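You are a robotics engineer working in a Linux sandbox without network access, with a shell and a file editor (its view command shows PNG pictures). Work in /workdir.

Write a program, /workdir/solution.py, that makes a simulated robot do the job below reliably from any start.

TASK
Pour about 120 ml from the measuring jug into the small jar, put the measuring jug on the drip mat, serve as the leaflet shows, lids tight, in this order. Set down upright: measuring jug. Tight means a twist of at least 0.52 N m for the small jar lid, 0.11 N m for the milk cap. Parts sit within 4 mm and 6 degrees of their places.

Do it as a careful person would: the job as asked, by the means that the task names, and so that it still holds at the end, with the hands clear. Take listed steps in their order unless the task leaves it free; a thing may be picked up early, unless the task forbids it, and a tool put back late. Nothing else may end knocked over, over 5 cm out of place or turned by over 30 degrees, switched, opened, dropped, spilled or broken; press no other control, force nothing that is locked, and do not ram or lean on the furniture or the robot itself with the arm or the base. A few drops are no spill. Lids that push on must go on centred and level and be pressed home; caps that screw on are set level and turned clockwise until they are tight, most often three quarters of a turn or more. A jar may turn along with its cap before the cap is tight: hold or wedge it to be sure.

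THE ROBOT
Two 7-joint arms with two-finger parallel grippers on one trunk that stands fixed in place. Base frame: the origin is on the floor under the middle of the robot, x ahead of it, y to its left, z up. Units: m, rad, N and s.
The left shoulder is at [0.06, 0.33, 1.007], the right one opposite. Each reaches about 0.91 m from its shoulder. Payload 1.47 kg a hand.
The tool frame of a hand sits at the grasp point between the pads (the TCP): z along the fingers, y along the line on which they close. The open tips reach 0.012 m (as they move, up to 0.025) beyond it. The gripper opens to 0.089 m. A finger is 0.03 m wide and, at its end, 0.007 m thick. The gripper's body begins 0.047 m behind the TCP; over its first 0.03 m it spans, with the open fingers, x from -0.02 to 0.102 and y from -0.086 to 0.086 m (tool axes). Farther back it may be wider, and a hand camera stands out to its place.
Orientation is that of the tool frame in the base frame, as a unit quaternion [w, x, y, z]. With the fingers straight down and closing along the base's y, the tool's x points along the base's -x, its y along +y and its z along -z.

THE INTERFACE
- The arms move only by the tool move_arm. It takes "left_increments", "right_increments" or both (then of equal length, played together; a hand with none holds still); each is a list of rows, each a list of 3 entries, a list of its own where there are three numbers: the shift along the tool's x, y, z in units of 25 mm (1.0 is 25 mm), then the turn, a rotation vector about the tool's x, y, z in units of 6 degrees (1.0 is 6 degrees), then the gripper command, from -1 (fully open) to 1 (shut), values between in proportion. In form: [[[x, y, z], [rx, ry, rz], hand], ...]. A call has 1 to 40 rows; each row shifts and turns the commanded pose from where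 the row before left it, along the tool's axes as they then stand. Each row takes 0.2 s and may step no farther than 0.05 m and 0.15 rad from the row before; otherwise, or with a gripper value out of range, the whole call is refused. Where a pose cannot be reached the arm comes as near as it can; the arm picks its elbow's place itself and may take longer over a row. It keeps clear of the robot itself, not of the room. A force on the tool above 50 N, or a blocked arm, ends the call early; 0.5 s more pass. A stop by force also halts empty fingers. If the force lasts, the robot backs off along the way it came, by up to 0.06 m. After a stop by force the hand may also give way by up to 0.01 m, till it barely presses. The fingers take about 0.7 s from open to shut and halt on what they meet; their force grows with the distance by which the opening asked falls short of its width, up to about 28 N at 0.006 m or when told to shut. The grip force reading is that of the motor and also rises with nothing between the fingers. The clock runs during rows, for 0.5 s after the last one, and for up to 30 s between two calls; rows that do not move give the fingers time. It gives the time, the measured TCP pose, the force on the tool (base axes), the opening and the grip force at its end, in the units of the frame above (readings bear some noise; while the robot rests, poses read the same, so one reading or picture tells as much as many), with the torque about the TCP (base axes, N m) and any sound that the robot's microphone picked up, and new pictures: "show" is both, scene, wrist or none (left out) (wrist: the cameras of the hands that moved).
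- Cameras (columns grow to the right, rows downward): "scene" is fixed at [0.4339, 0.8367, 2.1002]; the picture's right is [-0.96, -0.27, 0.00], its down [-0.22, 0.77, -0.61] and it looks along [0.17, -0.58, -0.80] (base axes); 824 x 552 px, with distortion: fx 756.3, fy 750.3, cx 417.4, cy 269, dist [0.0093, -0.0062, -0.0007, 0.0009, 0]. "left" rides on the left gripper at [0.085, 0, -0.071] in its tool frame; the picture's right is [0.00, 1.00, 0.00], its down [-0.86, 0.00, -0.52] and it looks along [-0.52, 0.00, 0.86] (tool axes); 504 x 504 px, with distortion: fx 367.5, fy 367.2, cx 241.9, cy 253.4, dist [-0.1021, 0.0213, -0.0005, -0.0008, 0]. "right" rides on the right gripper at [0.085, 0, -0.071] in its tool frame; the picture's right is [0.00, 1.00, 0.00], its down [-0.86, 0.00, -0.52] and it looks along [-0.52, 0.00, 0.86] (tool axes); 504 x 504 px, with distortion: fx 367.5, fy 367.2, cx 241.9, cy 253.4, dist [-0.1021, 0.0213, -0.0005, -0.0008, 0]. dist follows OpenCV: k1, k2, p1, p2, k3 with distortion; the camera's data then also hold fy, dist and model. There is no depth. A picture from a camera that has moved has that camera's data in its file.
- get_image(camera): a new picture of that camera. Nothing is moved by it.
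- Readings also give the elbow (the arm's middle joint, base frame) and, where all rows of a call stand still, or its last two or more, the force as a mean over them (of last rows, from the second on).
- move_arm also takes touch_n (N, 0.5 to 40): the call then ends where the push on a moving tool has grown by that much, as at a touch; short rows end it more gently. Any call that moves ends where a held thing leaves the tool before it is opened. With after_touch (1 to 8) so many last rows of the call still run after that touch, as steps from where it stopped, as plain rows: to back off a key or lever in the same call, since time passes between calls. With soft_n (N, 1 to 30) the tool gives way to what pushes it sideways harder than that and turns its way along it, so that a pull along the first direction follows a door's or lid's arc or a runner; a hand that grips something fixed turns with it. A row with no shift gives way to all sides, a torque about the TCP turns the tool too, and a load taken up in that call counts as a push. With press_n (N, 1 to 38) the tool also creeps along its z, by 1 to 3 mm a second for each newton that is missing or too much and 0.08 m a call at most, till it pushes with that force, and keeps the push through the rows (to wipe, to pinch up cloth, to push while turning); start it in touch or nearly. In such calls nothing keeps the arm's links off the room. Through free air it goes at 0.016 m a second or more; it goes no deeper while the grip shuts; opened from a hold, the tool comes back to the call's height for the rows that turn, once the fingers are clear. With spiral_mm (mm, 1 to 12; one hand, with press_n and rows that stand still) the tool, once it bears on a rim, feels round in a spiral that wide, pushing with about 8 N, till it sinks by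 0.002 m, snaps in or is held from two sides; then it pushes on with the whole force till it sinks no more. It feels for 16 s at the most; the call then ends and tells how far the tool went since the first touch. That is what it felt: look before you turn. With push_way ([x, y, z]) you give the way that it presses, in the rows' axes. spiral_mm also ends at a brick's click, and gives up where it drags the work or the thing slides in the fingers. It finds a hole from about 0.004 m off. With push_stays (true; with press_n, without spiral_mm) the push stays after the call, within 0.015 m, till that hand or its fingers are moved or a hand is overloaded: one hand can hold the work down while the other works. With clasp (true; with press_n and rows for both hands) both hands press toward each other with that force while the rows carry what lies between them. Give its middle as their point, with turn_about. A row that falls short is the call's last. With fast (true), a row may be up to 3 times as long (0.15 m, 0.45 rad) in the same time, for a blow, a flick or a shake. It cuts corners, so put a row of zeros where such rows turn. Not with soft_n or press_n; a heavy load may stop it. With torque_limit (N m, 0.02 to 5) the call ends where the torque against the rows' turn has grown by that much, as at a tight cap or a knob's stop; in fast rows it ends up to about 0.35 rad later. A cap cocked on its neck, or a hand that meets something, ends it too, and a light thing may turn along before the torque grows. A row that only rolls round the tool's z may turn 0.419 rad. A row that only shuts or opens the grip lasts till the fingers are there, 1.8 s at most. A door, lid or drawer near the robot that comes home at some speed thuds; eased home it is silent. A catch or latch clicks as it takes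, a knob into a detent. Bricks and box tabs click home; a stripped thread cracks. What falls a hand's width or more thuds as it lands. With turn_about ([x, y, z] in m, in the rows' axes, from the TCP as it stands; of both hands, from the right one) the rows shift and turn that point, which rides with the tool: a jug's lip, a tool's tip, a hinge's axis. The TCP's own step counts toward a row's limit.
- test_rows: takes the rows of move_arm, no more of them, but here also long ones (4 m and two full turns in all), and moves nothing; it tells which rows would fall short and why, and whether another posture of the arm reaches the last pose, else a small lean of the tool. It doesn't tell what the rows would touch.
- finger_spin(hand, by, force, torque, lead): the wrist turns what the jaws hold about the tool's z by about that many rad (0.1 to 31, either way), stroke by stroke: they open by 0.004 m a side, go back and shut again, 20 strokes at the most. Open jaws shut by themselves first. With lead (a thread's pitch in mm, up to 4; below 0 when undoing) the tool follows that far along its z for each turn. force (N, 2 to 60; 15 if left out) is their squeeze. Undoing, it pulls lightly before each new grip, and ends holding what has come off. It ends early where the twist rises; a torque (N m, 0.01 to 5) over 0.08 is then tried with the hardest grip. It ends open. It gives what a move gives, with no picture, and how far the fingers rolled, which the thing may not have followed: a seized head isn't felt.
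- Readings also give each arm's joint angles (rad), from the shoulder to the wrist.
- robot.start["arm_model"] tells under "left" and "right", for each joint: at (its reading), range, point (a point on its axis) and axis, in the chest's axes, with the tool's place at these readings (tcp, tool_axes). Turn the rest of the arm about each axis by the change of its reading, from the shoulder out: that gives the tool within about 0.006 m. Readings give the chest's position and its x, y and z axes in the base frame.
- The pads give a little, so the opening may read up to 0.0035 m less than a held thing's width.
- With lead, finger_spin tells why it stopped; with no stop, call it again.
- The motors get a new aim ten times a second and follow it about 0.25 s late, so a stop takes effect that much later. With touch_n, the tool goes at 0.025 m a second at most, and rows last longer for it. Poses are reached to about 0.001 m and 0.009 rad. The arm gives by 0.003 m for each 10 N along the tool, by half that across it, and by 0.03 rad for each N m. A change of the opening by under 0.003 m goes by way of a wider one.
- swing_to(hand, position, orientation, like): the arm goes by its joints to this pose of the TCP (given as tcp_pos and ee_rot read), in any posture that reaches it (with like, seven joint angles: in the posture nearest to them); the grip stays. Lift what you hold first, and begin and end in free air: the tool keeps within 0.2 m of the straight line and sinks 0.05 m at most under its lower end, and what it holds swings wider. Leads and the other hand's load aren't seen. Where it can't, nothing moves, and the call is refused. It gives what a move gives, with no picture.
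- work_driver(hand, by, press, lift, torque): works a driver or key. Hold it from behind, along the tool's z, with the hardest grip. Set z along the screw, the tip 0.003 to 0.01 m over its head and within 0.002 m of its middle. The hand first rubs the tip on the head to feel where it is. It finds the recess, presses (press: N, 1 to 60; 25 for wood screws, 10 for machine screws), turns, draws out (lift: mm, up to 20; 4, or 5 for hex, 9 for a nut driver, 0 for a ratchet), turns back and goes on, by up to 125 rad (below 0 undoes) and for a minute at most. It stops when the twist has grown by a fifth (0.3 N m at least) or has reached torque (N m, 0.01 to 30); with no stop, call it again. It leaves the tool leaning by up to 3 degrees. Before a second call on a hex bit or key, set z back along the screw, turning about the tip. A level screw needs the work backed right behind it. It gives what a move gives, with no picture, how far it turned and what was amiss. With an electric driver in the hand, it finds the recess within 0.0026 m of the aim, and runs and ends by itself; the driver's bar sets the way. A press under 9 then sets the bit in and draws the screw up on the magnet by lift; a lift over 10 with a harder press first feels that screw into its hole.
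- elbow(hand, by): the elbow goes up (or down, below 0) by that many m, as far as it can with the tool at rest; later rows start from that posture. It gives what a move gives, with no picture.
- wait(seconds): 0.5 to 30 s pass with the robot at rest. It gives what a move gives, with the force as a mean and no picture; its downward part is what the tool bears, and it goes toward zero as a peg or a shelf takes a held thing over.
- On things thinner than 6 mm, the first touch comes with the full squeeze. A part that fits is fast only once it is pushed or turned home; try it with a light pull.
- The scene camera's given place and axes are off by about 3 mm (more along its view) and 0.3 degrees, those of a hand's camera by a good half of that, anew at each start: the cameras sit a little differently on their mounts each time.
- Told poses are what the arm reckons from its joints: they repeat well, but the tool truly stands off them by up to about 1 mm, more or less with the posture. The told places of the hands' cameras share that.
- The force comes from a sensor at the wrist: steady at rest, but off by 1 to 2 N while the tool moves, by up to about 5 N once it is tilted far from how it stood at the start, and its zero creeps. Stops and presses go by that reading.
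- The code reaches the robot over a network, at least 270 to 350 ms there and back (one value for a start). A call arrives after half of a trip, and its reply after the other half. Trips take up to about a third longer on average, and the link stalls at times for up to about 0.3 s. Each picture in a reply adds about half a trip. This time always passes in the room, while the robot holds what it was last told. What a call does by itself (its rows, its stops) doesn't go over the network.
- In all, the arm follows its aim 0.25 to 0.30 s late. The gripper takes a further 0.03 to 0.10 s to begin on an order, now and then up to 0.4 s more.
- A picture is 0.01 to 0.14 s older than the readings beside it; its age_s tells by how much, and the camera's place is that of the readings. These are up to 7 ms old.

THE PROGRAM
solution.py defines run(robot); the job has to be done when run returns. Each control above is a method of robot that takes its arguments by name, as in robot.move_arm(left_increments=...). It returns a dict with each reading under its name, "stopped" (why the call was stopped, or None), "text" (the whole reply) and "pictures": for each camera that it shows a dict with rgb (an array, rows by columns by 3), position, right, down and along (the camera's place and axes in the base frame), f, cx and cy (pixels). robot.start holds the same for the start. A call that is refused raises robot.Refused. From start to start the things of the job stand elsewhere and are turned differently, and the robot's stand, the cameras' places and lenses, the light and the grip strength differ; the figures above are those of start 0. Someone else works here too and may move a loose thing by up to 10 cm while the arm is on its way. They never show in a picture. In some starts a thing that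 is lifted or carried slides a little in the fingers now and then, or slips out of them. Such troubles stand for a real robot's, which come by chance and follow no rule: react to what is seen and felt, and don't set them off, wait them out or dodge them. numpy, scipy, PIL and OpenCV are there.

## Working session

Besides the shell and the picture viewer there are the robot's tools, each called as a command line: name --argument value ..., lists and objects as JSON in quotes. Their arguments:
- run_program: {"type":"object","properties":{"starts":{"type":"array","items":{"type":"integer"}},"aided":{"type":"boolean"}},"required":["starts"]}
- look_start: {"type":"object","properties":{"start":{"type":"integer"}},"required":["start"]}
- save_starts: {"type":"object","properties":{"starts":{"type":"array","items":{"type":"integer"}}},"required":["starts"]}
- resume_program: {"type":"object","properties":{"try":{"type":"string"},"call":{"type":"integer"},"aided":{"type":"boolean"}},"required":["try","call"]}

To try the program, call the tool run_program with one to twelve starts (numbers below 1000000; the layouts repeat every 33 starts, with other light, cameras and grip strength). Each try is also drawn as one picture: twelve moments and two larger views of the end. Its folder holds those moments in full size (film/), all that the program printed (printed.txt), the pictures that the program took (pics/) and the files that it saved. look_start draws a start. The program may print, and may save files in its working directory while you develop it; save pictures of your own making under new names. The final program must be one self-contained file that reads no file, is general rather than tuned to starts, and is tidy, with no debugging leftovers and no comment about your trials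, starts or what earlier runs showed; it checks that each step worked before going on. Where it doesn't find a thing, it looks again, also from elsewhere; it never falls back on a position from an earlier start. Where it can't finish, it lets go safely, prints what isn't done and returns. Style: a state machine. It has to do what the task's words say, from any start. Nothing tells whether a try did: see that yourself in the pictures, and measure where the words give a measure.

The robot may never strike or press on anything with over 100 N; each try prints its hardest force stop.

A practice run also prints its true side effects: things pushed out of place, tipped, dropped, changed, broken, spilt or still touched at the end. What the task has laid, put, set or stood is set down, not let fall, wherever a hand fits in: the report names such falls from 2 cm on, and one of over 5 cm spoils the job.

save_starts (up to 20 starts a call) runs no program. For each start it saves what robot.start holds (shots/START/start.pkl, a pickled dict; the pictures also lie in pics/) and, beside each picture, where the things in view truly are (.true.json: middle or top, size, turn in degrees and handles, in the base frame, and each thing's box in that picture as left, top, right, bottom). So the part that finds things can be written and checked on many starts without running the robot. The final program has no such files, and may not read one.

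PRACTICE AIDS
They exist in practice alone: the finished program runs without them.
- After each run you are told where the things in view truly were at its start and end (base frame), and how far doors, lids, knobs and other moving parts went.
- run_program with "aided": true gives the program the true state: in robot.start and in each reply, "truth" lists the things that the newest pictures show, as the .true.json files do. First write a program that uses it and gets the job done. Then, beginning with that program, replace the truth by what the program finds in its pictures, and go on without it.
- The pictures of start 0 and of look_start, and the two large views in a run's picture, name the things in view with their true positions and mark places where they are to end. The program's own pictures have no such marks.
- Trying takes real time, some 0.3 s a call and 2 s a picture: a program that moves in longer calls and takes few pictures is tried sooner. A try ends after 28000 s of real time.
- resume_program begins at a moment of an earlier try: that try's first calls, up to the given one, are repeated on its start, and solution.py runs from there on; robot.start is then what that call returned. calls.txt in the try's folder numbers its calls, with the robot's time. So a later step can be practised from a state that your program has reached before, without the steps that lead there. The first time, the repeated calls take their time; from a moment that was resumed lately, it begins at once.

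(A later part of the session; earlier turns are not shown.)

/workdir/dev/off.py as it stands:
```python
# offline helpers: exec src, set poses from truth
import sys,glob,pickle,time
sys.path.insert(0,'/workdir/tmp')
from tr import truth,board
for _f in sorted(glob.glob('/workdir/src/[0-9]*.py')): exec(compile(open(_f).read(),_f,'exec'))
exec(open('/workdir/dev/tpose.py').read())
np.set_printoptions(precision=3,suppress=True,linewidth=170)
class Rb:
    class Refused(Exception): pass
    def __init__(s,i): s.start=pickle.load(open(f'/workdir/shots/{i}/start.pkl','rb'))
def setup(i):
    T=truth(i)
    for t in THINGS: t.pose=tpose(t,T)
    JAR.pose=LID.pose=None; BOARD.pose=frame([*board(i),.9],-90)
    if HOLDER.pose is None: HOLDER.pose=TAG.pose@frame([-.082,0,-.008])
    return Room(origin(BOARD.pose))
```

```bash
cd /workdir; cat src/42_eyes.py; cat dev/mock.py dev/log.py dev/res.py dev/ed.py
```

```text
# How far a part that does not stand may lean, the commonest case first.
LEANS = {BOTTLE: (90, 65, 45, 25), VIAL: (90, 65, 45, 25), CORK: (90, 65, 40), CAP: (25, 50, 90, 155), LID: (12, 28),
         STRAW: (90,), STIRRER: (90,), TAG: (90,)}


def camera_pose(data):
    pose = frame(data["position"])
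    pose[:3, :3] = np.transpose([data["right"], data["down"], data["along"]])
    return pose


def floor_under(points, thing):
    """The height of what a thing would rest on at each point."""
    heights = np.full(points.shape[:-1], COUNTER)
    for flat, top in (MAT, MAT_FLOOR), (HOLDER, 0.008), (BOARD, BOARD.height):
        if thing not in FLAT and flat.pose is not None:
            heights[distance_to(flat.blocks()[:1], points * (1, 1, 0) + (COUNTER + 0.003) * Z) < 0] = COUNTER + top
    return heights


def stances(thing, foot, rarity):
    """Poses in which a thing can rest on a surface: standing (rarity 0), also fallen (1), also propped up (2)."""
    if thing in FLAT:
        return [frame(foot, turn - 90) for turn in spaced(45 if thing is MAT or rarity else 18, 0.35 / thing.extent)]
    poses = [] if thing in SOCKETS else [frame(foot)]
    if thing in ((), (CORK,), (CORK, LID, CAP))[rarity]:
        poses.append(turned(frame(foot + thing.height * Z), X, 180))
    for lean in LEANS.get(thing, ())[:(0, 1, None)[rarity]]:
        sine, cosine = np.sin(np.radians(lean)), abs(np.cos(np.radians(lean)))
        middle = frame(Z * (thing.radius * sine + thing.height / 2 * cosine))
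        poses += [frame(foot, yaw) @ turned(middle, X, lean) @ frame(-Z * thing.height / 2)
                  for yaw in np.arange(0, 360, min(0.5 / thing.extent, 20))]
    return poses


def berths(thing):
    """The poses that a thing has when it sits in its socket or in its place."""
    base, place = PLACES.get(JAR if thing is CLOSED_JAR else thing, (None, None))
    poses = [HOLDER.pose @ SOCKETS[thing]] if thing in SOCKETS else []
    if base and base.pose is not None:
        poses += [shifted(base.pose @ place, rise * Z) for rise in {0.0, 0.8 * PROUD.get(thing, 0.0)}]
    return poses


class Eyes:
    """Takes pictures and finds things in them."""

    def __init__(self, robot, arms):
        self.robot, self.arms = robot, arms
        self.mounts = {arm: inverse(arm.pose) @ camera_pose(robot.start["pictures"][arm.name]) for arm in arms}
        self.mount_errors = {arm: [] for arm in arms}
        self.counter_tones = {arm: [] for arm in arms + [None]}
        self.room = None

    def shoot(self, arm=None):
        """A new picture by a hand's camera, or by the scene camera."""
        name = arm.name if arm else "scene"
        if arm:
            arm.settle()
        return self.develop(self.robot.get_image(camera=name)["pictures"][name], arm)

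    def develop(self, data, arm=None):
        picture = Picture(data, arm.pose @ self.mounts[arm] if arm else camera_pose(data), arm)
        if arm:
            self.correct_mount(arm, picture)
        outlines = [other.outline() for other in self.arms if other is not arm]
        picture.cover_balls(*(np.concatenate(part) for part in zip(*outlines)))
        if arm:
            picture.cover_fingers(arm.pose, arm.width)
        self.balance(picture, self.counter_tones[arm])
        return picture

    def correct_mount(self, arm, picture):
        """Where the open fingers appear tells how the camera sits on its mount."""
        errors = self.mount_errors[arm]
        if arm.width > OPEN - 0.0007 and len(errors) < 5:
            finder = Finder(FINGERS, [picture])
            guesses = [shifted(arm.pose, picture.axes[2] * depth) for depth in spaced(0.004, 0.002)]
            guess = finder.scan(guesses, patch_of(0.006, 0.0007, *picture.axes[:2]))[0]
            match = finder.refine(guess, Freedom((3, 3, 3), (0.01, 0.01, 0.01)), arm.pose)
            if match.lines > 0.3:
                errors.append(origin(inverse(arm.pose) @ match.pose))
        if errors:
            picture.eye -= arm.pose[:3, :3] @ np.median(errors, 0)

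    def correct_aims(self, pictures, things):
        """Turns the cameras on their mounts until all pictures agree on where some things are."""
        for reach in 8, 6, 4, 3, 2:
            normal = block_diag(np.eye(6) / np.radians(0.1) ** 2, *[RESTING.stiffness] * len(things))
            pull = np.zeros(len(normal))
            for number, thing in enumerate(things, 1):
                for outline in self.finder(thing, pictures).outlines(thing.pose):
                    misses, clarity = outline.misses(reach)
                    tool, first = outline.picture.tool, 3 * self.arms.index(outline.picture.arm)
                    rates = np.zeros((len(misses), len(normal)))
                    rates[:, first:first + 3] = -outline.rates(origin(tool))[:, 3:] @ tool[:3, :3]
                    rates[:, 6 * number:6 * number + 6] = outline.rates(thing.middle) * (1, 1, 0, 0, 0, 1)
                    weighted = rates.T * clarity * outline.lengths / (30 + 30 * (2 * misses / reach) ** 2)
                    normal, pull = normal + weighted @ rates, pull + weighted @ misses
            turns, *steps = np.linalg.solve(normal, pull).reshape(-1, 2, 3)
            for thing, (shift, turn) in zip(things, steps):
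                thing.move_to(shifted(turned(thing.pose, Z, np.degrees(turn[2]), thing.middle), shift))
            for arm, turn in zip(self.arms, turns):
                change = turned(frame(), turn, np.degrees(norm(turn)))
                self.mounts[arm] = change @ self.mounts[arm]
                for picture in (picture for picture in pictures if picture.arm is arm):
                    motion = picture.tool @ change @ inverse(picture.tool)
                    picture.axes, picture.eye = picture.axes @ motion[:3, :3].T, apply(motion, picture.eye)

    def balance(self, picture, known):
        """Colours are judged against that of the bare counter."""
        room = self.room or Room(WORKSPACE)
        points = room.grid(0.02, 0.02).reshape(-1, 3)
        points = points[picture.shows(points) & (distance_to(room.clutter(), points) > 0.02)]
        if len(points) > 100 or not known:
            known.append(np.median(sample(picture.tones, picture.project(points)), 0))
        picture.counter_tone = np.median(known, 0)

    def finder(self, thing, pictures, look=None):
        poses = {other: other.pose for other in THINGS if other.pose is not None}
        poses.update({arm.held: arm.pose @ arm.hold for arm in self.arms if arm.held})
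        return Finder(look or LOOKS[thing], pictures,
                      [(LOOKS[other], pose) for other, pose in poses.items() if other is not thing])

    def blobs(self, thing, pictures, near=None):
        """Points of the counter where the pictures show a thing's main colour, the clearest first."""
        room, step = self.room or Room(WORKSPACE), 0.004
        height, size_x, size_y, colour = LOOKS[thing].core
        points = room.grid(step, 0.0)
        points[..., 2] = floor_under(points, thing) + height * MM
        distances = 0 if near is None else norm((points - near)[..., :2])
        background = np.zeros(points.shape) + BARE
        for flat in (BOARD, HOLDER) if thing not in FLAT else ():
            background[distance_to(flat.blocks(), points * (1, 1, 0) + COUNTER * Z) < 0.025] = LOOKS[flat].core[3]
        votes, count = np.zeros(points.shape[:2]), 0.5
        for picture in pictures:
            shown = picture.shows(points) & (distances < STRAY + thing.extent + 0.02)
            votes[shown] += distinctness(picture.colours(points[shown]), colour, background[shown])
            count = count + shown
        size = np.array([size_y, size_x]) * MM / step
        inner, outer = (cv2.blur(votes / count, np.ceil(span).astype(int).tolist()) for span in (size, size + 6))
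        score = (inner - 0.8 * outer) * (distances < STRAY)
        if self.room:
            score *= 0.25 + distance_to(room.fixed, points) / 0.16
            score[:5] = score[distance_to(room.clutter(thing, *FLAT), points) < 0] = 0
        found, least = [], max(0.15 * score.max(), 0.02)
        while len(found) < 8 and score.max() > least:
            found.append(points.reshape(-1, 3)[np.argmax(score)])
            score[norm(points - found[-1]) < 0.035] = 0
        return found

    def leads(self, thing, pictures, near):
        """Where to look for a thing and in how rare a stance: by its colour first, then where colour does not tell."""
        blobs = self.blobs(thing, pictures, near) if LOOKS[thing].core else []
        if near is not None:
            around = sorted(near + patch_of(STRAY, 0.04), key=lambda point: norm(point - near))
            return [(2, point) for point in blobs[:3]] + [(0, point) for point in around if thing not in FLAT]
        if thing in FLAT:
            return [(0, point) for point in blobs[:3]] + [(1, point) for point in blobs[:1]]
        along_holder = [apply(HOLDER.pose, (x, y, 0.03)) for x in spaced(0.21, 0.035) for y in (-0.02, 0.02)]
        return [(0, point) for point in blobs] + [(1, point) for point in blobs[:4]] + [
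            (0, point) for point in along_holder]

    def find(self, thing, pictures, near=None):
        """Searches the counter, or more thoroughly the part of it round a point; returns the best match or None."""
        matches = [self.settle_on(thing, pictures, pose) for pose in berths(thing)]
        shifts = patch_of(0.04, 0.004) if thing.extent > 0.075 else patch_of(0.012 + thing.extent / 2.5, 0.003)
        for rarity, point in self.leads(thing, pictures, near):
            if matches and max(match.quality for match in matches) > CERTAIN:
                break
            views = sorted((picture for picture in pictures if picture.shows(point + patch_of(0.02, 0.02)).any()),
                           key=lambda picture: norm(picture.eye - point) / picture.focal[0])
            finder = self.finder(thing, pictures if thing in FLAT else views[:3])
            for floor in np.unique(floor_under(point + patch_of(0.012, 0.012), thing)):
                poses = stances(thing, np.append(point[:2], floor), rarity)
                for pose in finder.scan(poses[:1], shifts) + finder.scan(poses[1:], shifts)[:4]:
                    propped = 4 < round(lean_of(pose)) % 90
                    match = finder.refine(pose, LEANING if propped else RESTING)
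                    if not propped or 10 < lean_of(match.pose) % 90 < 82:
                        matches.append(self.finder(thing, pictures).match(match.pose))
        best = max((match for match in matches if match.quality > LIKELY and self.has_room(thing, match.pose)),
                   key=lambda match: match.evidence, default=None)
        if best and thing in HANDLES:
            self.turn_to_handle(thing, best, pictures, 0)
        return best

    def has_room(self, thing, pose):
        """Whether a thing could have a pose without being inside another one."""
        if thing in FLAT or lean_of(pose) < 4:
            return True
        middle = apply(pose, Z * thing.height / 2)
        return middle[2] > COUNTER and distance_to(self.room.clutter(thing), middle) > 0

    def settle_on(self, thing, pictures, pose):
        """The best match of a thing's body close to a pose."""
        finder = self.finder(thing, pictures)
        match = finder.refine(pose)
        guess = finder.scan([pose], patch_of(0.012, 0.0015))[0]
        if norm(origin(guess) - origin(match.pose)) > 0.0015:
            match = max(match, finder.refine(guess), key=lambda option: option.quality)
        return match

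    def track(self, thing, pictures, pose):
        """The best match of a thing that is believed to have a pose."""
        match = self.settle_on(thing, pictures, pose)
        if thing in HANDLES:
            match.pose = frame(origin(match.pose), yaw_of(pose))
            self.turn_to_handle(thing, match, pictures, HANDLE_SEEN)
        return match

    def turn_to_handle(self, thing, match, pictures, trust):
        """Turns a match so that its handle is where the pictures show it; trust favours the present way."""
        handle, vessel = HANDLES[thing]
        finder = self.finder(thing, [view for view in pictures if view.shows(origin(match.pose) + 0.06 * Z)], handle)
        yaws = np.arange(-180, 180, 1.5)
        scores = trust * np.exp(-(yaws / 8) ** 2)
        for i, yaw in enumerate(yaws):
            for outline in finder.outlines(match.pose @ frame(yaw=yaw)):
                points = outline.points[:, None]
                rays = points + unit(points - outline.picture.eye) * spaced(0.12, 0.005)[:, None]
                clear = ~vessel.contains(apply(inverse(match.pose), rays), 0.0).any(1)
                merit = outline.sharpness() - 0.1 if thing is JUG else outline.darkness()
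                scores[i] += merit[clear] @ outline.lengths[clear]
        best = yaws[np.argmax(scores)]
        match.pose = match.pose @ frame(yaw=best)
        match.handle_seen = scores.max() > HANDLE_SEEN + 1.3 * scores[abs(wrap(yaws - best)) > 15].max()

    def in_hand(self, arm, picture):
        """The pose of the held thing in the tool frame; it may have slid or swung between the pads."""
        finder, tool = self.finder(arm.held, [picture]), arm.pose
        expected, pads = tool @ arm.hold, apply(tool, 0.01 * Z)
        match = finder.refine(expected, Freedom((1.5, 0.7, 0.7), (0.7, 1.5, 0.7), tool[:3, :3], pads))
        guesses = [turned(expected, tool[:3, 1], swing, pads) for swing in spaced(18, 2)]
        guess = finder.scan(guesses, patch_of(0.012, 0.0015, tool[:3, 0], tool[:3, 2]))[0]
        slid = finder.refine(guess, Freedom((5, 0.7, 5), (2, 5, 2), tool[:3, :3], pads))
        if slid.lines > max(match.lines + 0.07, LIKELY):
            match = slid
        return inverse(tool) @ match.pose

    @staticmethod
    def surfaces(picture):
        """For each of FILLINGS, how clearly a picture from the side shows the surface of a dark drink in the jar."""
        far_side = 0.031 * direction(heading_of(JAR.middle - picture.eye) + spaced(55, 2.5))
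        points = origin(JAR.pose) + far_side + (JAR_FLOOR + FILLINGS[:, None, None] / JAR_ML_PER_M) * Z
        above, below = (picture.colours(points + rise * Z)[..., 2] for rise in (0.0015, -0.0015))
        shown = picture.shows(points + 0.002 * Z) & picture.shows(points - 0.002 * Z)
        return np.convolve(np.percentile((above - below) * shown, 45, axis=1), np.ones(7) / 7, "same")
# kinematic stand-in (no contacts, perfect eyes): planning failures and exceptions offline. usage: mock.py "range(33)" [v]
exec(open('/workdir/dev/off.py').read())
import traceback
V=len(sys.argv)>2
class Mock:
    class Refused(Exception): pass
    def __init__(s,n):
        s.start=pickle.load(open(f'/workdir/shots/{n%33}/start.pkl','rb')); s.r=dict(s.start); s.r['stopped']=None
        s.m={h:ArmModel(s.start['arm_model'][h],1.0071*Z) for h in('left','right')}
    def set(s,h,q):
        if not np.isfinite(s.m[h].strain(q)) and not (np.isfinite(q).all() and (q>s.m[h].low).all() and (q<s.m[h].high).all()): raise Setback('MOCK lost '+'/'.join(f.name for f in traceback.extract_stack()[-9:-4]))
        p=s.m[h].tool(q); s.r.update({h+'_joint angles':q,h+'_tcp_pos':origin(p).round(4).tolist(),h+'_ee_rot':np.roll(Rotation.from_matrix(p[:3,:3]).as_quat(),1)}); return dict(s.r)
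    def swing_to(s,hand,position,orientation,like): s.r['time_s']+=1.5+abs(np.array(like)-s.r[hand+'_joint angles']).max(); s.r['stopped']=None; return s.set(hand,np.array(like))
    def wait(s,seconds): s.r['time_s']+=seconds+.35; return dict(s.r)
    def move_arm(s,turn_about=(0,0,0),**k):
        h='left' if 'left_increments' in k else 'right'; q=np.array(s.r[h+'_joint angles']); p=s.m[h].tool(q)@frame(turn_about); P=[]
        assert 0<len(k[h+'_increments'])<=40
        for d,w,g in k[h+'_increments']:
            assert norm(np.array(w))*6<8.59 and norm(np.array(d))<2
            m=frame(np.array(d)*.025); m[:3,:3]=spin(np.radians(w)*6); p=p@m; P.append(p@frame(-np.array(turn_about)))
        if g<1: s.r[h+'_width']=(1-g)/2*.089; s.r[h+'_moment']=[0,0,0]
        s.r[h+'_grasp_force']=28; s.r['time_s']+=.85+.2*len(P); s.r['stopped']='torque' if 'torque_limit' in k else None
        if 'torque_limit' in k: s.r[h+'_moment']=[0,0,.8]
        return s.set(h,s.m[h].track(q[None],np.array([P]))[0,-1])
def squeeze(arm,thing,grasp): arm.grip(0); arm.robot.r[arm.name+'_width']=arm.readings[arm.name+'_width']=grasp.width
class M:
    def __init__(s,p): s.pose=p; s.quality=s.lines=.8; s.handle_seen=True; s.length=500
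class Eyes:
    def __init__(s,*a): pass
    def shoot(s,arm=None): return 1
    def find(s,t,p,near=None): return M(TRUE[t] if near is None else t.pose) if TRUE[t] is not None or near is not None else None
    def track(s,t,p,pose): return M(pose)
    def in_hand(s,a,p): return a.hold
    def correct_aims(s,*a): pass
    def surfaces(s,p): return np.exp(-(FILLINGS-np.interp(J.tilt,[63,64,67,70,72,74,76,78,80,88],[-20,2,24,52,72,86,99,108,116,140]))**2)
_pick=Skills.pick
def pick(s,t,c):
    a=_pick(s,t,c); TXT.append(f'{t.name.split()[-1]}:{a.name[0]}{np.degrees(np.arctan2(-a.pose[2,2],a.pose[2,0])):.0f}/{c[0].cost:.0f}'); return a
Skills.pick=pick
_ct=Skills.come_to_twist
def ct(s,*a):
    t=_ct(s,*a); TXT.append(f'[{t.arm.name[0]}{t.sense*t.sweep:.0f}'+(f'@{180-lean_of(t.start):.0f}' if lean_of(t.start)<179 else '')+'h'*(len(a)>2)+']'); return t
Skills.come_to_twist=ct
FALL=pickle.load(open('/workdir/dev/fallen.pkl','rb')) if glob.glob('/workdir/dev/fallen.pkl') else {}
for n in eval(sys.argv[1]):
    setup(n%33); TRUE={t:FALL.get((n%33,t.name),t.pose) for t in THINGS}; TXT=[]; t0=time.process_time()
    for t in THINGS: t.pose=t.base=None
    r=Mock(n); J=Job(r); _print=print; print=lambda *a:TXT.append('\n   !'+' '.join(map(str,a))) if 'served' not in a[0] else 0
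    try: J.run()
    except Exception: TXT.append(traceback.format_exc()[-900:])
    print=_print; print(n,f"{r.r['time_s']:.0f}s cpu{time.process_time()-t0:.0f}",*[x for i,x in enumerate(TXT) if x[0]!='\n' or x not in TXT[:i]],flush=True)

import os,json,time,traceback,pickle
np.set_printoptions(precision=4,suppress=True,linewidth=170)
def startno(): return int(os.getcwd().split('start')[-1].split('_')[0])
_LOG=open('log.txt','w',buffering=1); _T0=time.time(); _N=[0,0]; _TR={}; _NEW=set()
def log(*a): print(*a,file=_LOG)
def _ctx(n=3): return '/'.join([f.name for f in traceback.extract_stack()[:-2] if f.name not in('play','probe','stay','run','<module>','main','_w','_run_code','_run_module_as_main','call','_call','_shoot')][-n:])
_call0=Arm.call
def _call(self,control,**k):
    _N[0]+=1
    try: r=_call0(self,control,**k)
    except self.robot.Refused as e: log('REFUSED',control,str(e)[:200]); raise
    h=self.name; n=len(k.get(h+'_increments',[]))
    ex={a:b for a,b in r.items() if not a.startswith(('left','right','chest','time_s','stop','text','pictures','truth','scene','arm_model'))}
    log(f"#{_N[0]} {r['time_s']:.1f} {h[0]} {_ctx()} n{n}",*[f'{a}={b:.3g}' for a,b in k.items() if a in('touch_n','press_n','torque_limit','spiral_mm')],*[str(r[h+'_'+a]).replace(' ','') for a in('tcp_pos','force','moment','width','grasp_force')],f"y{yaw_of(self.pose):.1f}",(r['stopped'] or '').split(': ',1)[-1][:60],ex or '',*[l for l in r['text'].split('\n') if any(w in l.lower() for w in('sound','click','thud','crack','heard','microph'))])
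    return r
Arm.call=_call
def _shoot(s,arm=None):
    name=arm.name if arm else 'scene'
    if arm: arm.settle()
    r=s.robot.get_image(camera=name); _N[0]+=1; _N[1]+=1; T={t['name']:t for t in r.get('truth',[])}; _TR.update(T); _NEW.clear(); _NEW.update(T)
    d=r['pictures'][name]; os.makedirs('rec',exist_ok=True)
    pickle.dump(dict(cam=name,data={k:v for k,v in d.items() if k!='rgb'},truth=T,ctx=_ctx(4),readings={k:v for k,v in s.arms[0].readings.items() if k.startswith(('left','right'))},
        poses={t.name:t.pose for t in THINGS},held={a.name:a.held and (a.held.name,a.hold) for a in s.arms}),open(f'rec/{_N[1]:03d}.pkl','wb'))
    log('PIC',_N[1],name,_ctx(),[k for k in r if k not in('pictures','truth','text')][:4] if _N[1]==1 else '')
    return s.develop(d,arm)
Eyes.shoot=_shoot
def savestart(robot):
    os.makedirs('rec',exist_ok=True); pickle.dump(dict(robot.start),open('rec/start.pkl','wb')); _TR.update({t['name']:t for t in robot.start.get('truth',[])})

import pickle
def fixstart(robot):
    if 'arm_model' not in robot.start: robot.start['arm_model']=ARMM
class Rig:
    def __init__(s,robot):
        fixstart(robot); s.robot=robot; rd=dict(robot.start); s.L,s.R=Arm(robot,'left',rd),Arm(robot,'right',rd); s.L.other=s.R; s.R.other=s.L; s.L.call('wait',seconds=.5)
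    def tr(s,cam,*names):
        r=s.robot.get_image(camera=cam); N={t['name']:t for t in r['truth']}
        log('   TRUE',*[(n,N[n]['centre'],N[n]['yaw'],N[n]['tilt']) for n in names if n in N]); return N
ARMM={"left": {"point": [[0.06, 0.33, 0.0], [0.06, 0.33, 0.0], [0.0059, 0.3785, 0.2838], [0.0427, 0.3435, 0.2969], [0.2527, 0.1424, 0.4939], [0.2527, 0.1424, 0.4939], [0.3077, 0.0898, 0.397]], "range": [[-3.05433, 3.05433], [-2.02458, 2.05949], [-3.05433, 3.05433], [-0.05236, 3.15905], [-3.05433, 3.05433], [-1.65806, 3.10669], [-3.05433, 3.05433]]}, "right": {"point": [[0.06, -0.33, 0.0], [0.06, -0.33, 0.0], [0.001, -0.3832, 0.282], [0.0396, -0.3506, 0.2963], [0.2277, -0.1937, 0.5479], [0.2277, -0.1937, 0.5479], [0.2859, -0.1448, 0.451]], "range": [[-3.05433, 3.05433], [-2.02458, 2.05949], [-3.05433, 3.05433], [-0.05236, 3.15905], [-3.05433, 3.05433], [-1.65806, 3.10669], [-3.05433, 3.05433]]}}
class Ed:
    def __init__(s,p):
        import glob; s.p=glob.glob(f'/workdir/src/{p}*')[0] if isinstance(p,int) or p[0].isdigit() else '/workdir/'+p; s.s=open(s.p).read()
    def __call__(s,a,b):
        assert s.s.count(a)==1,(s.s.count(a),a); s.s=s.s.replace(a,b); open(s.p,'w').write(s.s); return s
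    def span(s,a,z,b):
        """replace from the start of a up to (not including) z; z=None: to the end"""
        assert s.s.count(a)==1,(s.s.count(a),a); i=s.s.index(a); j=len(s.s) if z is None else s.s.index(z,i+1); s.s=s.s[:i]+b+s.s[j:]; open(s.p,'w').write(s.s); return s
```

```bash
cd /workdir; cat src/40_vision.py; cat dev/off.py dev/tpose.py dev/vis.py dev/lg.sh
```

```text
# ------------------------------------------------------------------------------------------------- vision

STRAY = 0.13
CERTAIN, SURE, LIKELY = 0.62, 0.52, 0.35
HANDLE_SEEN = 22
JAR_FLOOR, JAR_ML_PER_M = 0.0062, 2700
FILLINGS = np.arange(0, 190, 0.5)
RAY = np.cumsum(np.minimum(1.5 * 1.25 ** np.arange(40), 5)) * MM
# Two convex pieces of a finger, by their corners: half its breadth, out from the pad, back from the tip (mm).
FINGER_PIECES = [[(15.5, 0, 0), (15.5, 8, 0), (15.5, 0, 40), (15.5, 14, 40), (8, 15, 9)],
                 [(18, 3, 38), (12, 21, 32), (14, 40, 62), (18, 3, 50)]]


def sample(image, pixels):
    """An image's values at pixel positions; zero outside of it."""
    flat = pixels.reshape(-1, 2).astype(np.float32)
    sheet = np.zeros((len(flat) // 256 + 1, 256, 2), np.float32)
    sheet.reshape(-1, 2)[:len(flat)] = flat
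    values = cv2.remap(image, sheet, None, cv2.INTER_LINEAR)
    return values.reshape((-1,) + image.shape[2:])[:len(flat)].reshape(pixels.shape[:-1] + image.shape[2:])


def blurred(image, sigma):
    return cv2.GaussianBlur(image, (0, 0), sigma)


def likeness(seen, colours):
    """How well colours that are seen agree with the given ones, which glare may have paled."""
    colours = np.asarray(colours)
    miss = seen - colours
    paling = (np.array(WHITE) - colours) * (0.5, 0.5, 0)
    share = np.clip((miss * paling).sum(-1) / ((paling ** 2).sum(-1) + 1e-6), -0.3, 1)
    miss = miss - share[..., None] * paling
    tolerance = 0.06 + 0.15 * norm(colours[..., :2])
    return np.exp(-0.5 * ((norm(miss[..., :2]) / tolerance) ** 2 + (miss[..., 2] / 0.5) ** 2))


def distinctness(seen, colour, background):
    """How much more like a colour than like their background the colours that are seen are."""
    lead = likeness(seen, colour) - np.maximum(likeness(seen, background), likeness(seen, BARE))
    return np.clip(lead / (1.01 - likeness(np.array(colour), background)), 0, 1)


class Picture:
    """A camera's picture, with its edges, its colours, and the parts of it that the robot itself covers."""

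    def __init__(self, data, camera, arm):
        self.axes, self.eye = camera[:3, :3].T, origin(camera)
        self.arm, self.tool = arm, arm and arm.pose
        self.focal = np.array([data["f"], data.get("fy", data["f"])])
        self.centre = np.array([data["cx"], data["cy"]]) - 0.5
        self.distortion = data.get("dist", np.zeros(5))
        self.rgb = np.asarray(data["rgb"], np.float32)
        self.tones = np.log(blurred(self.rgb, 1.2) + 6) @ np.array([[1, 0, 1 / 3], [-1, -1, 1 / 3], [0, 1, 1 / 3]], "f")
        self.counter_tone = None
        smooth = blurred(self.rgb, 0.7)
        self.slopes = [cv2.Sobel(smooth, -1, dx, 1 - dx, scale=1 / 8) for dx in (1, 0)]
        gx, gy = self.slopes
        xx, xy, yy = (blurred((a * b).sum(2), 0.8) for a, b in ((gx, gx), (gx, gy), (gy, gy)))
        self.faint = (3 * np.percentile(xx + yy, 30) + (blurred(self.rgb.mean(2), 3) / 50) ** 2).astype("f")
        self.edges = blurred(np.dstack([xx - yy, 2 * xy]) / (xx + yy + self.faint)[..., None], 1.2)
        self.free_depth = np.full(self.rgb.shape[:2], 9, np.float32)

    def project(self, points):
        local = (points - self.eye) @ self.axes.T
        depth = np.maximum(local[..., 2], 1e-3)
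        x, y = np.clip(local[..., 0] / depth, -3, 3), np.clip(local[..., 1] / depth, -3, 3)
        k1, k2, p1, p2, k3 = self.distortion
        r = np.minimum(x * x + y * y, 1.5)
        gain = 1 + r * (k1 + r * (k2 + r * k3)) + 2 * (p1 * y + p2 * x)
        return np.stack([x * gain + p2 * r, y * gain + p1 * r], -1) * self.focal + self.centre

    def depth(self, points):
        return (points - self.eye) @ self.axes[2]

    def shows(self, points):
        depth = self.depth(points)
        return (depth > 0.03) & (depth < sample(self.free_depth, np.round(self.project(points))))

    def cover_balls(self, centres, radii):
        depths, pixels = self.depth(centres), self.project(centres)
        for i in np.argsort(-depths):
            if depths[i] > radii[i]:
                cv2.circle(self.free_depth, pixels[i].astype(int).tolist(), int(self.focal[0] * radii[i] / depths[i]) + 2,
                           float(depths[i] - radii[i]), -1)

    def cover_fingers(self, tool, width):
        for side, piece in itertools.product((-1, 1), FINGER_PIECES):
            corners = [(sign * half * MM, side * (width / 2 + out * MM), tip_reach(width) - back * MM)
                       for half, out, back in piece for sign in (-1, 1)]
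            if piece is FINGER_PIECES[1]:
                corners += [(x, side * y, -0.06) for x in (-0.02, 0.02) for y in (0.012, 0.07)]
            hull = cv2.convexHull(self.project(apply(tool, corners)).astype(np.int32))
            cv2.fillConvexPoly(self.free_depth, hull, 0)
            cv2.polylines(self.free_depth, [hull], True, 0, 5)

    def colours(self, points):
        return np.maximum(sample(self.tones, self.project(points)) - self.counter_tone, (-9, -0.6, -9))


class Outline:
    """The lines and patches of a thing that a picture would show if the thing had a given pose."""

    def __init__(self, look, pose, picture, others):
        self.picture = picture
        eye = apply(inverse(pose), picture.eye)
        middles, spans, radii, slopes = np.split(look.lines, [3, 6, 7], 1)
        axes = unit(spans)
        along = ((eye - middles) * axes).sum(1, keepdims=True)
        toward = eye - middles - along * axes
        cosine = (abs(radii) + slopes * along) / np.maximum(norm(toward), 1e-9)[:, None]
        sine = np.sign(radii) * np.sqrt(np.maximum(1 - cosine ** 2, 0))
        outward = cosine * unit(toward) + sine * np.cross(axes, unit(toward))
        spots, normals, colours = np.split(look.patches, 3, 1)
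        areas = (normals * unit(eye - spots)).sum(1) - 0.25 * norm(normals)
        points = np.concatenate([middles + abs(radii) * outward, spots])
        seen = np.concatenate([abs(cosine[:, 0]) < 1, areas > 0]) & picture.shows(apply(pose, points))
        rays = points[seen, None] + unit(eye - points[seen])[:, None] * RAY[:, None]
        hidden = look.contains(rays, -0.0003)
        for other, place in others:
            a, b = apply(pose, look.middle) - picture.eye, apply(place, other.middle) - picture.eye
            if len(rays) and norm(unit(a) - unit(b)) < look.extent / norm(a) + other.extent / norm(b):
                hidden |= other.contains(apply(inverse(place) @ pose, rays), 0.0)
        seen[seen] = ~hidden.any(1)
        points, lines, patches = apply(pose, points), seen[:len(middles)], seen[len(middles):]
        self.points, self.spots = points[:len(middles)][lines], points[len(middles):][patches]
        self.colours, self.areas = colours[patches], areas[patches] / (areas[patches].sum() + 1e-9)
        spans = (spans + slopes * outward * norm(spans)[:, None])[lines] @ pose[:3, :3].T
        strokes = picture.project(self.points + spans / 2) - picture.project(self.points - spans / 2)
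        self.lengths, self.normals = norm(strokes), unit(strokes[:, ::-1] * (1, -1))

    def on_edges(self, shifts):
        """The share of the lines that run near edges, for each shift of the thing."""
        nx, ny = self.normals.T
        wanted = np.column_stack([nx * nx - ny * ny, 2 * nx * ny]) * self.lengths[:, None] / (self.lengths.sum() + 1e-9)
        return (sample(self.picture.edges, self.picture.project(self.points + shifts[:, None])) * wanted).sum((1, 2))

    def in_colour(self, shifts=np.zeros(3)):
        """The share of the patches that have their colour, for each shift of the thing."""
        if not len(self.spots):
            return 0.5
        return likeness(self.picture.colours(self.spots + shifts[..., None, :]), self.colours) @ self.areas

    def sharpness(self):
        """For each line, how clearly it lies on an edge."""
        misses, clarity = self.misses(2.5)
        return clarity * np.exp(-(misses / 1.5) ** 2)

    def darkness(self):
        """For each line, how clearly it is drawn as a thin dark stroke, which is how glass shows its outline."""
        across = self.picture.project(self.points)[:, None] + np.arange(-3, 4)[:, None] * self.normals[:, None]
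        light = np.log(sample(self.picture.rgb, across).mean(2) + 6)
        dip = light @ (0.22, 0.28, -0.25, -0.5, -0.25, 0.28, 0.22)
        return np.clip(dip / (0.06 + abs(light @ (1, 1, 0, 0, 0, -1, -1))), -1, 1)

    def closeness(self):
        """The share of the lines that lie right on edges, once a small error of the camera's aim is allowed for."""
        misses, clarity = self.misses(2.5)
        weighted = self.normals.T * clarity * self.lengths
        aim = np.linalg.solve(weighted @ self.normals + 0.1 * self.lengths.sum() * np.eye(2), weighted @ misses)
        return np.average(clarity * np.exp(-((misses - self.normals @ aim) / 1.5) ** 2), weights=self.lengths)

    def misses(self, reach):
        """For each line, how many pixels off the best edge within reach is, and how clear that edge is."""
        picture, steps = self.picture, np.arange(-reach - 1, reach + 1.1, 0.5)
        pixels = picture.project(self.points)
        across = pixels[:, None] + steps[:, None] * self.normals[:, None]
        along = (self.normals[:, ::-1] * (1, -1) * np.clip(self.lengths / 3, 0.7, 2)[:, None])[:, None]
        gx, gy = (sum(sample(slope, across + k * along) for k in (-1, 0, 1)) / 3 for slope in picture.slopes)
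        nx, ny = self.normals.T[:, :, None, None]
        strength, skew = norm(gx * nx + gy * ny), norm(gx * ny - gy * nx)
        before, here, after = strength[:, :-2], strength[:, 1:-1], strength[:, 2:]
        peaks = here * ((here >= before) & (here > after) & (here > 1.5 * skew[:, 1:-1]))
        best = np.arange(len(pixels)), np.argmax(np.sqrt(peaks) * np.exp(-(steps[1:-1] / reach) ** 2), 1)
        fraction = (after - before)[best] / np.maximum(2 * (2 * here - before - after)[best], 1e-6)
        clarity = peaks[best] ** 2 / (peaks[best] ** 2 + sample(picture.faint, pixels) + 1e-6)
        return steps[1:-1][best[1]] + 0.5 * np.clip(fraction, -0.5, 0.5), clarity

    def rates(self, pivot):
        """How many pixels each line moves across itself as the thing shifts, and as it turns about a point."""
        pixels = self.picture.project(self.points)
        shifts = np.stack([((self.picture.project(self.points + 1e-5 * axis) - pixels) * self.normals).sum(1) / 1e-5
                           for axis in (X, Y, Z)], 1)
        return np.hstack([shifts, np.cross(self.points - pivot, shifts)])


class Freedom:
    """How far a pose may be off: shifts (mm) along, and turns (degrees) about, the axes of a frame."""

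    def __init__(self, shifts, turns, axes=np.eye(3), pivot=None):
        both = np.kron(np.eye(2), axes)
        self.stiffness = both @ np.diag(np.concatenate([np.array(shifts) * MM, np.radians(turns)]) ** -2) @ both.T
        self.pivot = pivot


RESTING = Freedom((30, 30, 0.3), (0.15, 0.15, 20))
LEANING = Freedom((30, 30, 6), (15, 15, 20))


class Match:
    """How well pictures bear out a pose of a thing."""

    def __init__(self, pose, outlines):
        self.pose = pose
        lengths = np.array([outline.lengths.sum() for outline in outlines])
        lines, colours = np.array([(outline.closeness(), outline.in_colour()) for outline in outlines]).reshape(-1, 2).T
        self.length = lengths.sum()
        self.lines, self.colours = lines @ lengths / (self.length + 20), colours @ lengths / (self.length + 20)
        self.quality = 0.7 * self.lines + 0.3 * self.colours
        self.evidence = (self.quality - 0.3) * np.sqrt(self.length) * (1.1 if lean_of(pose) < 35 else 1)
        self.handle_seen = True


class Finder:
    """Fits the pose of one look to a set of pictures; others lists the looks and poses of what may hide it."""

    def __init__(self, look, pictures, others=()):
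        self.look, self.pictures, self.others = look, pictures, others

    def outlines(self, pose):
        outlines = [Outline(self.look, pose, picture, self.others) for picture in self.pictures]
        return [outline for outline in outlines if outline.lengths.sum() > 1]

    def match(self, pose):
        return Match(pose, self.outlines(pose))

    def scan(self, poses, shifts):
        """The poses, each moved by the shift that suits it best; the likeliest first."""
        found = []
        for pose in poses:
            total, length = np.zeros(len(shifts)), 20
            for outline in self.outlines(pose):
                merit = 0.75 * outline.on_edges(shifts) + 0.25 * outline.in_colour(shifts) - 0.2
                total += merit * outline.lengths.sum()
                length += outline.lengths.sum()
            found.append((total.max() / np.sqrt(length), shifted(pose, shifts[np.argmax(total)])))
        return [pose for _, pose in sorted(found, key=lambda entry: -entry[0])]

    def refine(self, pose, freedom=RESTING, expected=None, reaches=(5, 4, 3, 2.5, 2)):
        """Draws the outline onto the pictures' edges, by least squares."""
        expected = pose if expected is None else expected
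        anchor = self.look.middle if freedom.pivot is None else apply(inverse(expected), freedom.pivot)
        for reach in reaches:
            outlines, pivot = self.outlines(pose), apply(pose, anchor)
            if not outlines:
                break
            misses, clarity = np.hstack([outline.misses(reach) for outline in outlines])
            rates = np.concatenate([outline.rates(pivot) for outline in outlines])
            trust = clarity * np.concatenate([outline.lengths for outline in outlines]) / 8
            drift = np.concatenate([pivot - apply(expected, anchor), expected[:3, :3] @ turn_between(expected, pose)])
            step = np.zeros(6)
            for scale in reach, reach / 2, reach / 3:
                weighted = rates.T * trust / (1 + ((misses - rates @ step) / scale) ** 2)
                step = np.linalg.solve(weighted @ rates + freedom.stiffness,
                                       weighted @ misses - freedom.stiffness @ drift)
            pose = shifted(turned(pose, step[3:], np.degrees(norm(step[3:])), pivot), step[:3])
        return self.match(pose)


def patch_of(reach, step, across=X, along=Y):
    """Shifts that fill a disc."""
    return np.array([a * across + b * along for a, b in itertools.product(spaced(reach, step), repeat=2)
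                     if np.hypot(a, b) < reach + step / 2])
# offline helpers: exec src, set poses from truth
import sys,glob,pickle,time
sys.path.insert(0,'/workdir/tmp')
from tr import truth,board
for _f in sorted(glob.glob('/workdir/src/[0-9]*.py')): exec(compile(open(_f).read(),_f,'exec'))
exec(open('/workdir/dev/tpose.py').read())
np.set_printoptions(precision=3,suppress=True,linewidth=170)
class Rb:
    class Refused(Exception): pass
    def __init__(s,i): s.start=pickle.load(open(f'/workdir/shots/{i}/start.pkl','rb'))
def setup(i):
    T=truth(i)
    for t in THINGS: t.pose=tpose(t,T)
    JAR.pose=LID.pose=None; BOARD.pose=frame([*board(i),.9],-90)
    if HOLDER.pose is None: HOLDER.pose=TAG.pose@frame([-.082,0,-.008])
    return Room(origin(BOARD.pose))
TNAME={'closed jar':'small jar','jar lid':'small jar lid','milk bottle':'little milk bottle','cork':'vial cork','straw':'steel straw','stirrer':'wooden stirrer'}
def tpose(th,T):
    t=T.get(TNAME.get(th.name,th.name))
    if t is None: return None
    c=np.array(t['centre'],float)
    if th in(JUG,JAR,CLOSED_JAR): c=c-(.016 if th is JUG else .0158)*direction(t['yaw'])
    p=frame(c,t['yaw'])
    if t['tilt']>8: p=turned(p,p[:3,1],t['tilt'])
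    return backed(p,(JAR if th is CLOSED_JAR else th).height/2)
# offline vision helpers
exec(open('/workdir/dev/off.py').read())
import json,os,re
CAM=None
def tool_of(d):
    A=np.array([d['right'],d['down'],d['along']],float); c,s=np.cos(np.radians(31.12)),np.sin(np.radians(31.12))
    M=np.array([[0,1,0],[-c,0,-s],[-s,0,c]]); p=np.eye(4); p[:3,:3]=A.T@M; p[:3,3]=np.array(d['position'])-p[:3,:3]@[.085,0,-.0706]; return p
def rawpic(f):
    f=f.replace('.png',''); d=json.load(open(f+'.json')); d['rgb']=cv2.imread(f+'.png')[:,:,::-1].copy(); return d
def draw(pic,items,s=2,g=.7,crop=None,mask=False,size=None,text=''):
    im=(255*(pic.rgb[:,:,::-1]/255.)**g).astype(np.uint8)
    if mask: im[pic.free_depth<8]=im[pic.free_depth<8]//2+np.array([60,0,0],np.uint8)
    o=np.zeros(2)
    if crop is not None:
        P=np.concatenate([pic.project(ol.points) for ol in items]) if crop is True else pic.project(crop)
        if not len(P): P=np.array([[0,0],[500,500]])
        c=(P.min(0)+P.max(0))/2; h=(P.max(0)-P.min(0)).max()/2*1.15+10; o=c-h; s=size/(2*h)
        im=cv2.warpAffine(im,np.array([[s,0,-s*o[0]],[0,s,-s*o[1]]]),(size,size),flags=cv2.INTER_CUBIC)
    else: im=cv2.warpAffine(im,np.array([[s,0,0],[0,s,0.]]),(int(im.shape[1]*s),int(im.shape[0]*s)),flags=cv2.INTER_CUBIC)
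    for ol in items:
        for p in pic.project(ol.points): cv2.circle(im,tuple(np.round((p-o)*s*16).astype(int).tolist()),11,(0,255,255),-1,cv2.LINE_AA,4)
    cv2.putText(im,text,(2,12),0,.42,(255,255,0),1)
    return im
def sheet(ims,cols,f='/workdir/tmp/m.png'):
    H=max(i.shape[0] for i in ims);W=max(i.shape[1] for i in ims); ims=[np.pad(i,((0,H-i.shape[0]),(0,W-i.shape[1]),(0,0))) for i in ims]
    while len(ims)%cols: ims.append(ims[0]*0)
    cv2.imwrite(f,np.vstack([np.hstack(ims[i:i+cols]) for i in range(0,len(ims),cols)]))
def runpics(run):
    """[(file, hand, tcp, width, truth dict, context)] for the logged shots of an experiment run"""
    out=[]; last={}; files=sorted(f for f in glob.glob(f'/workdir/runs/{run}/pics/*.png') if '/000_' not in f); L=open(f'/workdir/runs/{run}/log.txt').read().split('\n')
    n=sum(l.startswith('PIC') for l in L); files=files[len(files)-n:]
    for l in L:
        m=re.match(r'[\d.]+ ([lr]) (\S+) .*?(\[.*?\]) \[.*?\] \[.*?\] ([\d.]+)',l)
        if m: last[m[1]]=(np.array(eval(m[3])),float(m[4]),m[2])
        if l.startswith('PIC'):
            _,k,h=l.split(); k=int(k); out.append((files[k-1],h,*last[h[0]],{t['name']:t for t in json.load(open(f'/workdir/runs/{run}/truth{k:03d}.json'))}))
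    return out
class FakeArm:
    def __init__(s,name): s.name=name; s.held=None
    def outline(s): return np.array([[0,0,-5.]]),np.array([.01])
def replay(run):
    """pictures of an old experiment run, developed; yields (file,arm,picture,ctx,truth)"""
    i=int(run.split('start')[1]); setup(i%33); r=Rb(i%33); A={h:FakeArm(h) for h in('left','right')}
    for h,a in A.items():
        d=rawpic(f'/workdir/runs/008_start{i}/pics/000_{h}'); r.start['pictures'][h]=d; a.pose=tool_of(d); a.width=.0888
    e=Eyes(r,list(A.values())); e.room=Room(origin(BOARD.pose)); TT={}
    for h,a in A.items(): e.develop(r.start['pictures'][h],a)
    for f,h,tcp,w,ctx,T in runpics(run):
        a=A[h]; d=rawpic(f); a.pose=tool_of(d); a.width=w; TT.update(T)
        for t in THINGS:
            if t is not BOARD and tpose(t,TT) is not None: t.pose=tpose(t,TT)
        if JAR.pose is not None and LID.pose is not None and norm(origin(LID.pose)-origin(JAR.pose)-.091*Z)<.0025: JAR.pose=LID.pose=None
        else: CLOSED_JAR.pose=None
        yield f,e,a,e.develop(d,a),ctx,T
BYNAME={t.name:t for t in THINGS}
class Rec:
    """exact replay of a run recorded by dev/log.py"""
    def __init__(s,run):
        s.dir=d=f'/workdir/runs/{run}'; s.start=pickle.load(open(d+'/rec/start.pkl','rb')); s.rd=dict(s.start); s.no=int(run.split('start')[1].split('_')[0])
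        s.arms={h:Arm(s,h,s.rd) for h in('left','right')}; s.eyes=Eyes(s,list(s.arms.values()))
        s.recs=[pickle.load(open(f,'rb')) for f in sorted(glob.glob(d+'/rec/[0-9]*.pkl'))]
        s.files=sorted((f for f in glob.glob(d+'/pics/*.png') if '/000_' not in f),key=lambda f:int(f.split('/')[-1].split('_')[0]))[-len(s.recs):]
        for t in THINGS: t.pose=None
        s.first=[s.eyes.develop(s.start['pictures'][c],s.arms.get(c)) for c in('scene','left','right') if c in s.start['pictures']]
        s.eyes.room=Room(board(s.no%33)); s.T={t['name']:t for t in s.start.get('truth',[])}
    def pic(s,n,beliefs=True):
        r=s.recs[n-1]; s.rd.update(r['readings']); s.T.update(r['truth']); s.r=r; s.arm=s.arms.get(r['cam'])
        if beliefs:
            for t in THINGS: t.pose=r['poses'].get(t.name)
        for h,a in s.arms.items(): a.held,a.hold=(BYNAME[r['held'][h][0]],r['held'][h][1]) if r['held'][h] else (None,None)
        return s.eyes.develop(dict(r['data'],rgb=cv2.imread(s.files[n-1])[:,:,::-1]),s.arm)
def runs(pat): return [d.split('/')[-1] for d in sorted(glob.glob('/workdir/runs/'+pat))]
#!/bin/bash
# compact log view: lg.sh file
grep -v -e PIC -e 'travel' -e 'close_on/move' -e 'close_on/grip' -e 'release/' -e 'insert/move' -e 'lift/move' $1 | sed 's/the force on the tool changed by as much.*/TOUCH/; s/little milk //; s/small //; s/measuring //' | cut -c1-170 | awk '/^   /{printf " |%s",$0;next}{printf "\n%s",$0}' | sed 's/  */ /g; s/TRUE //g; s/\b0\././g; s/, /,/g'
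```

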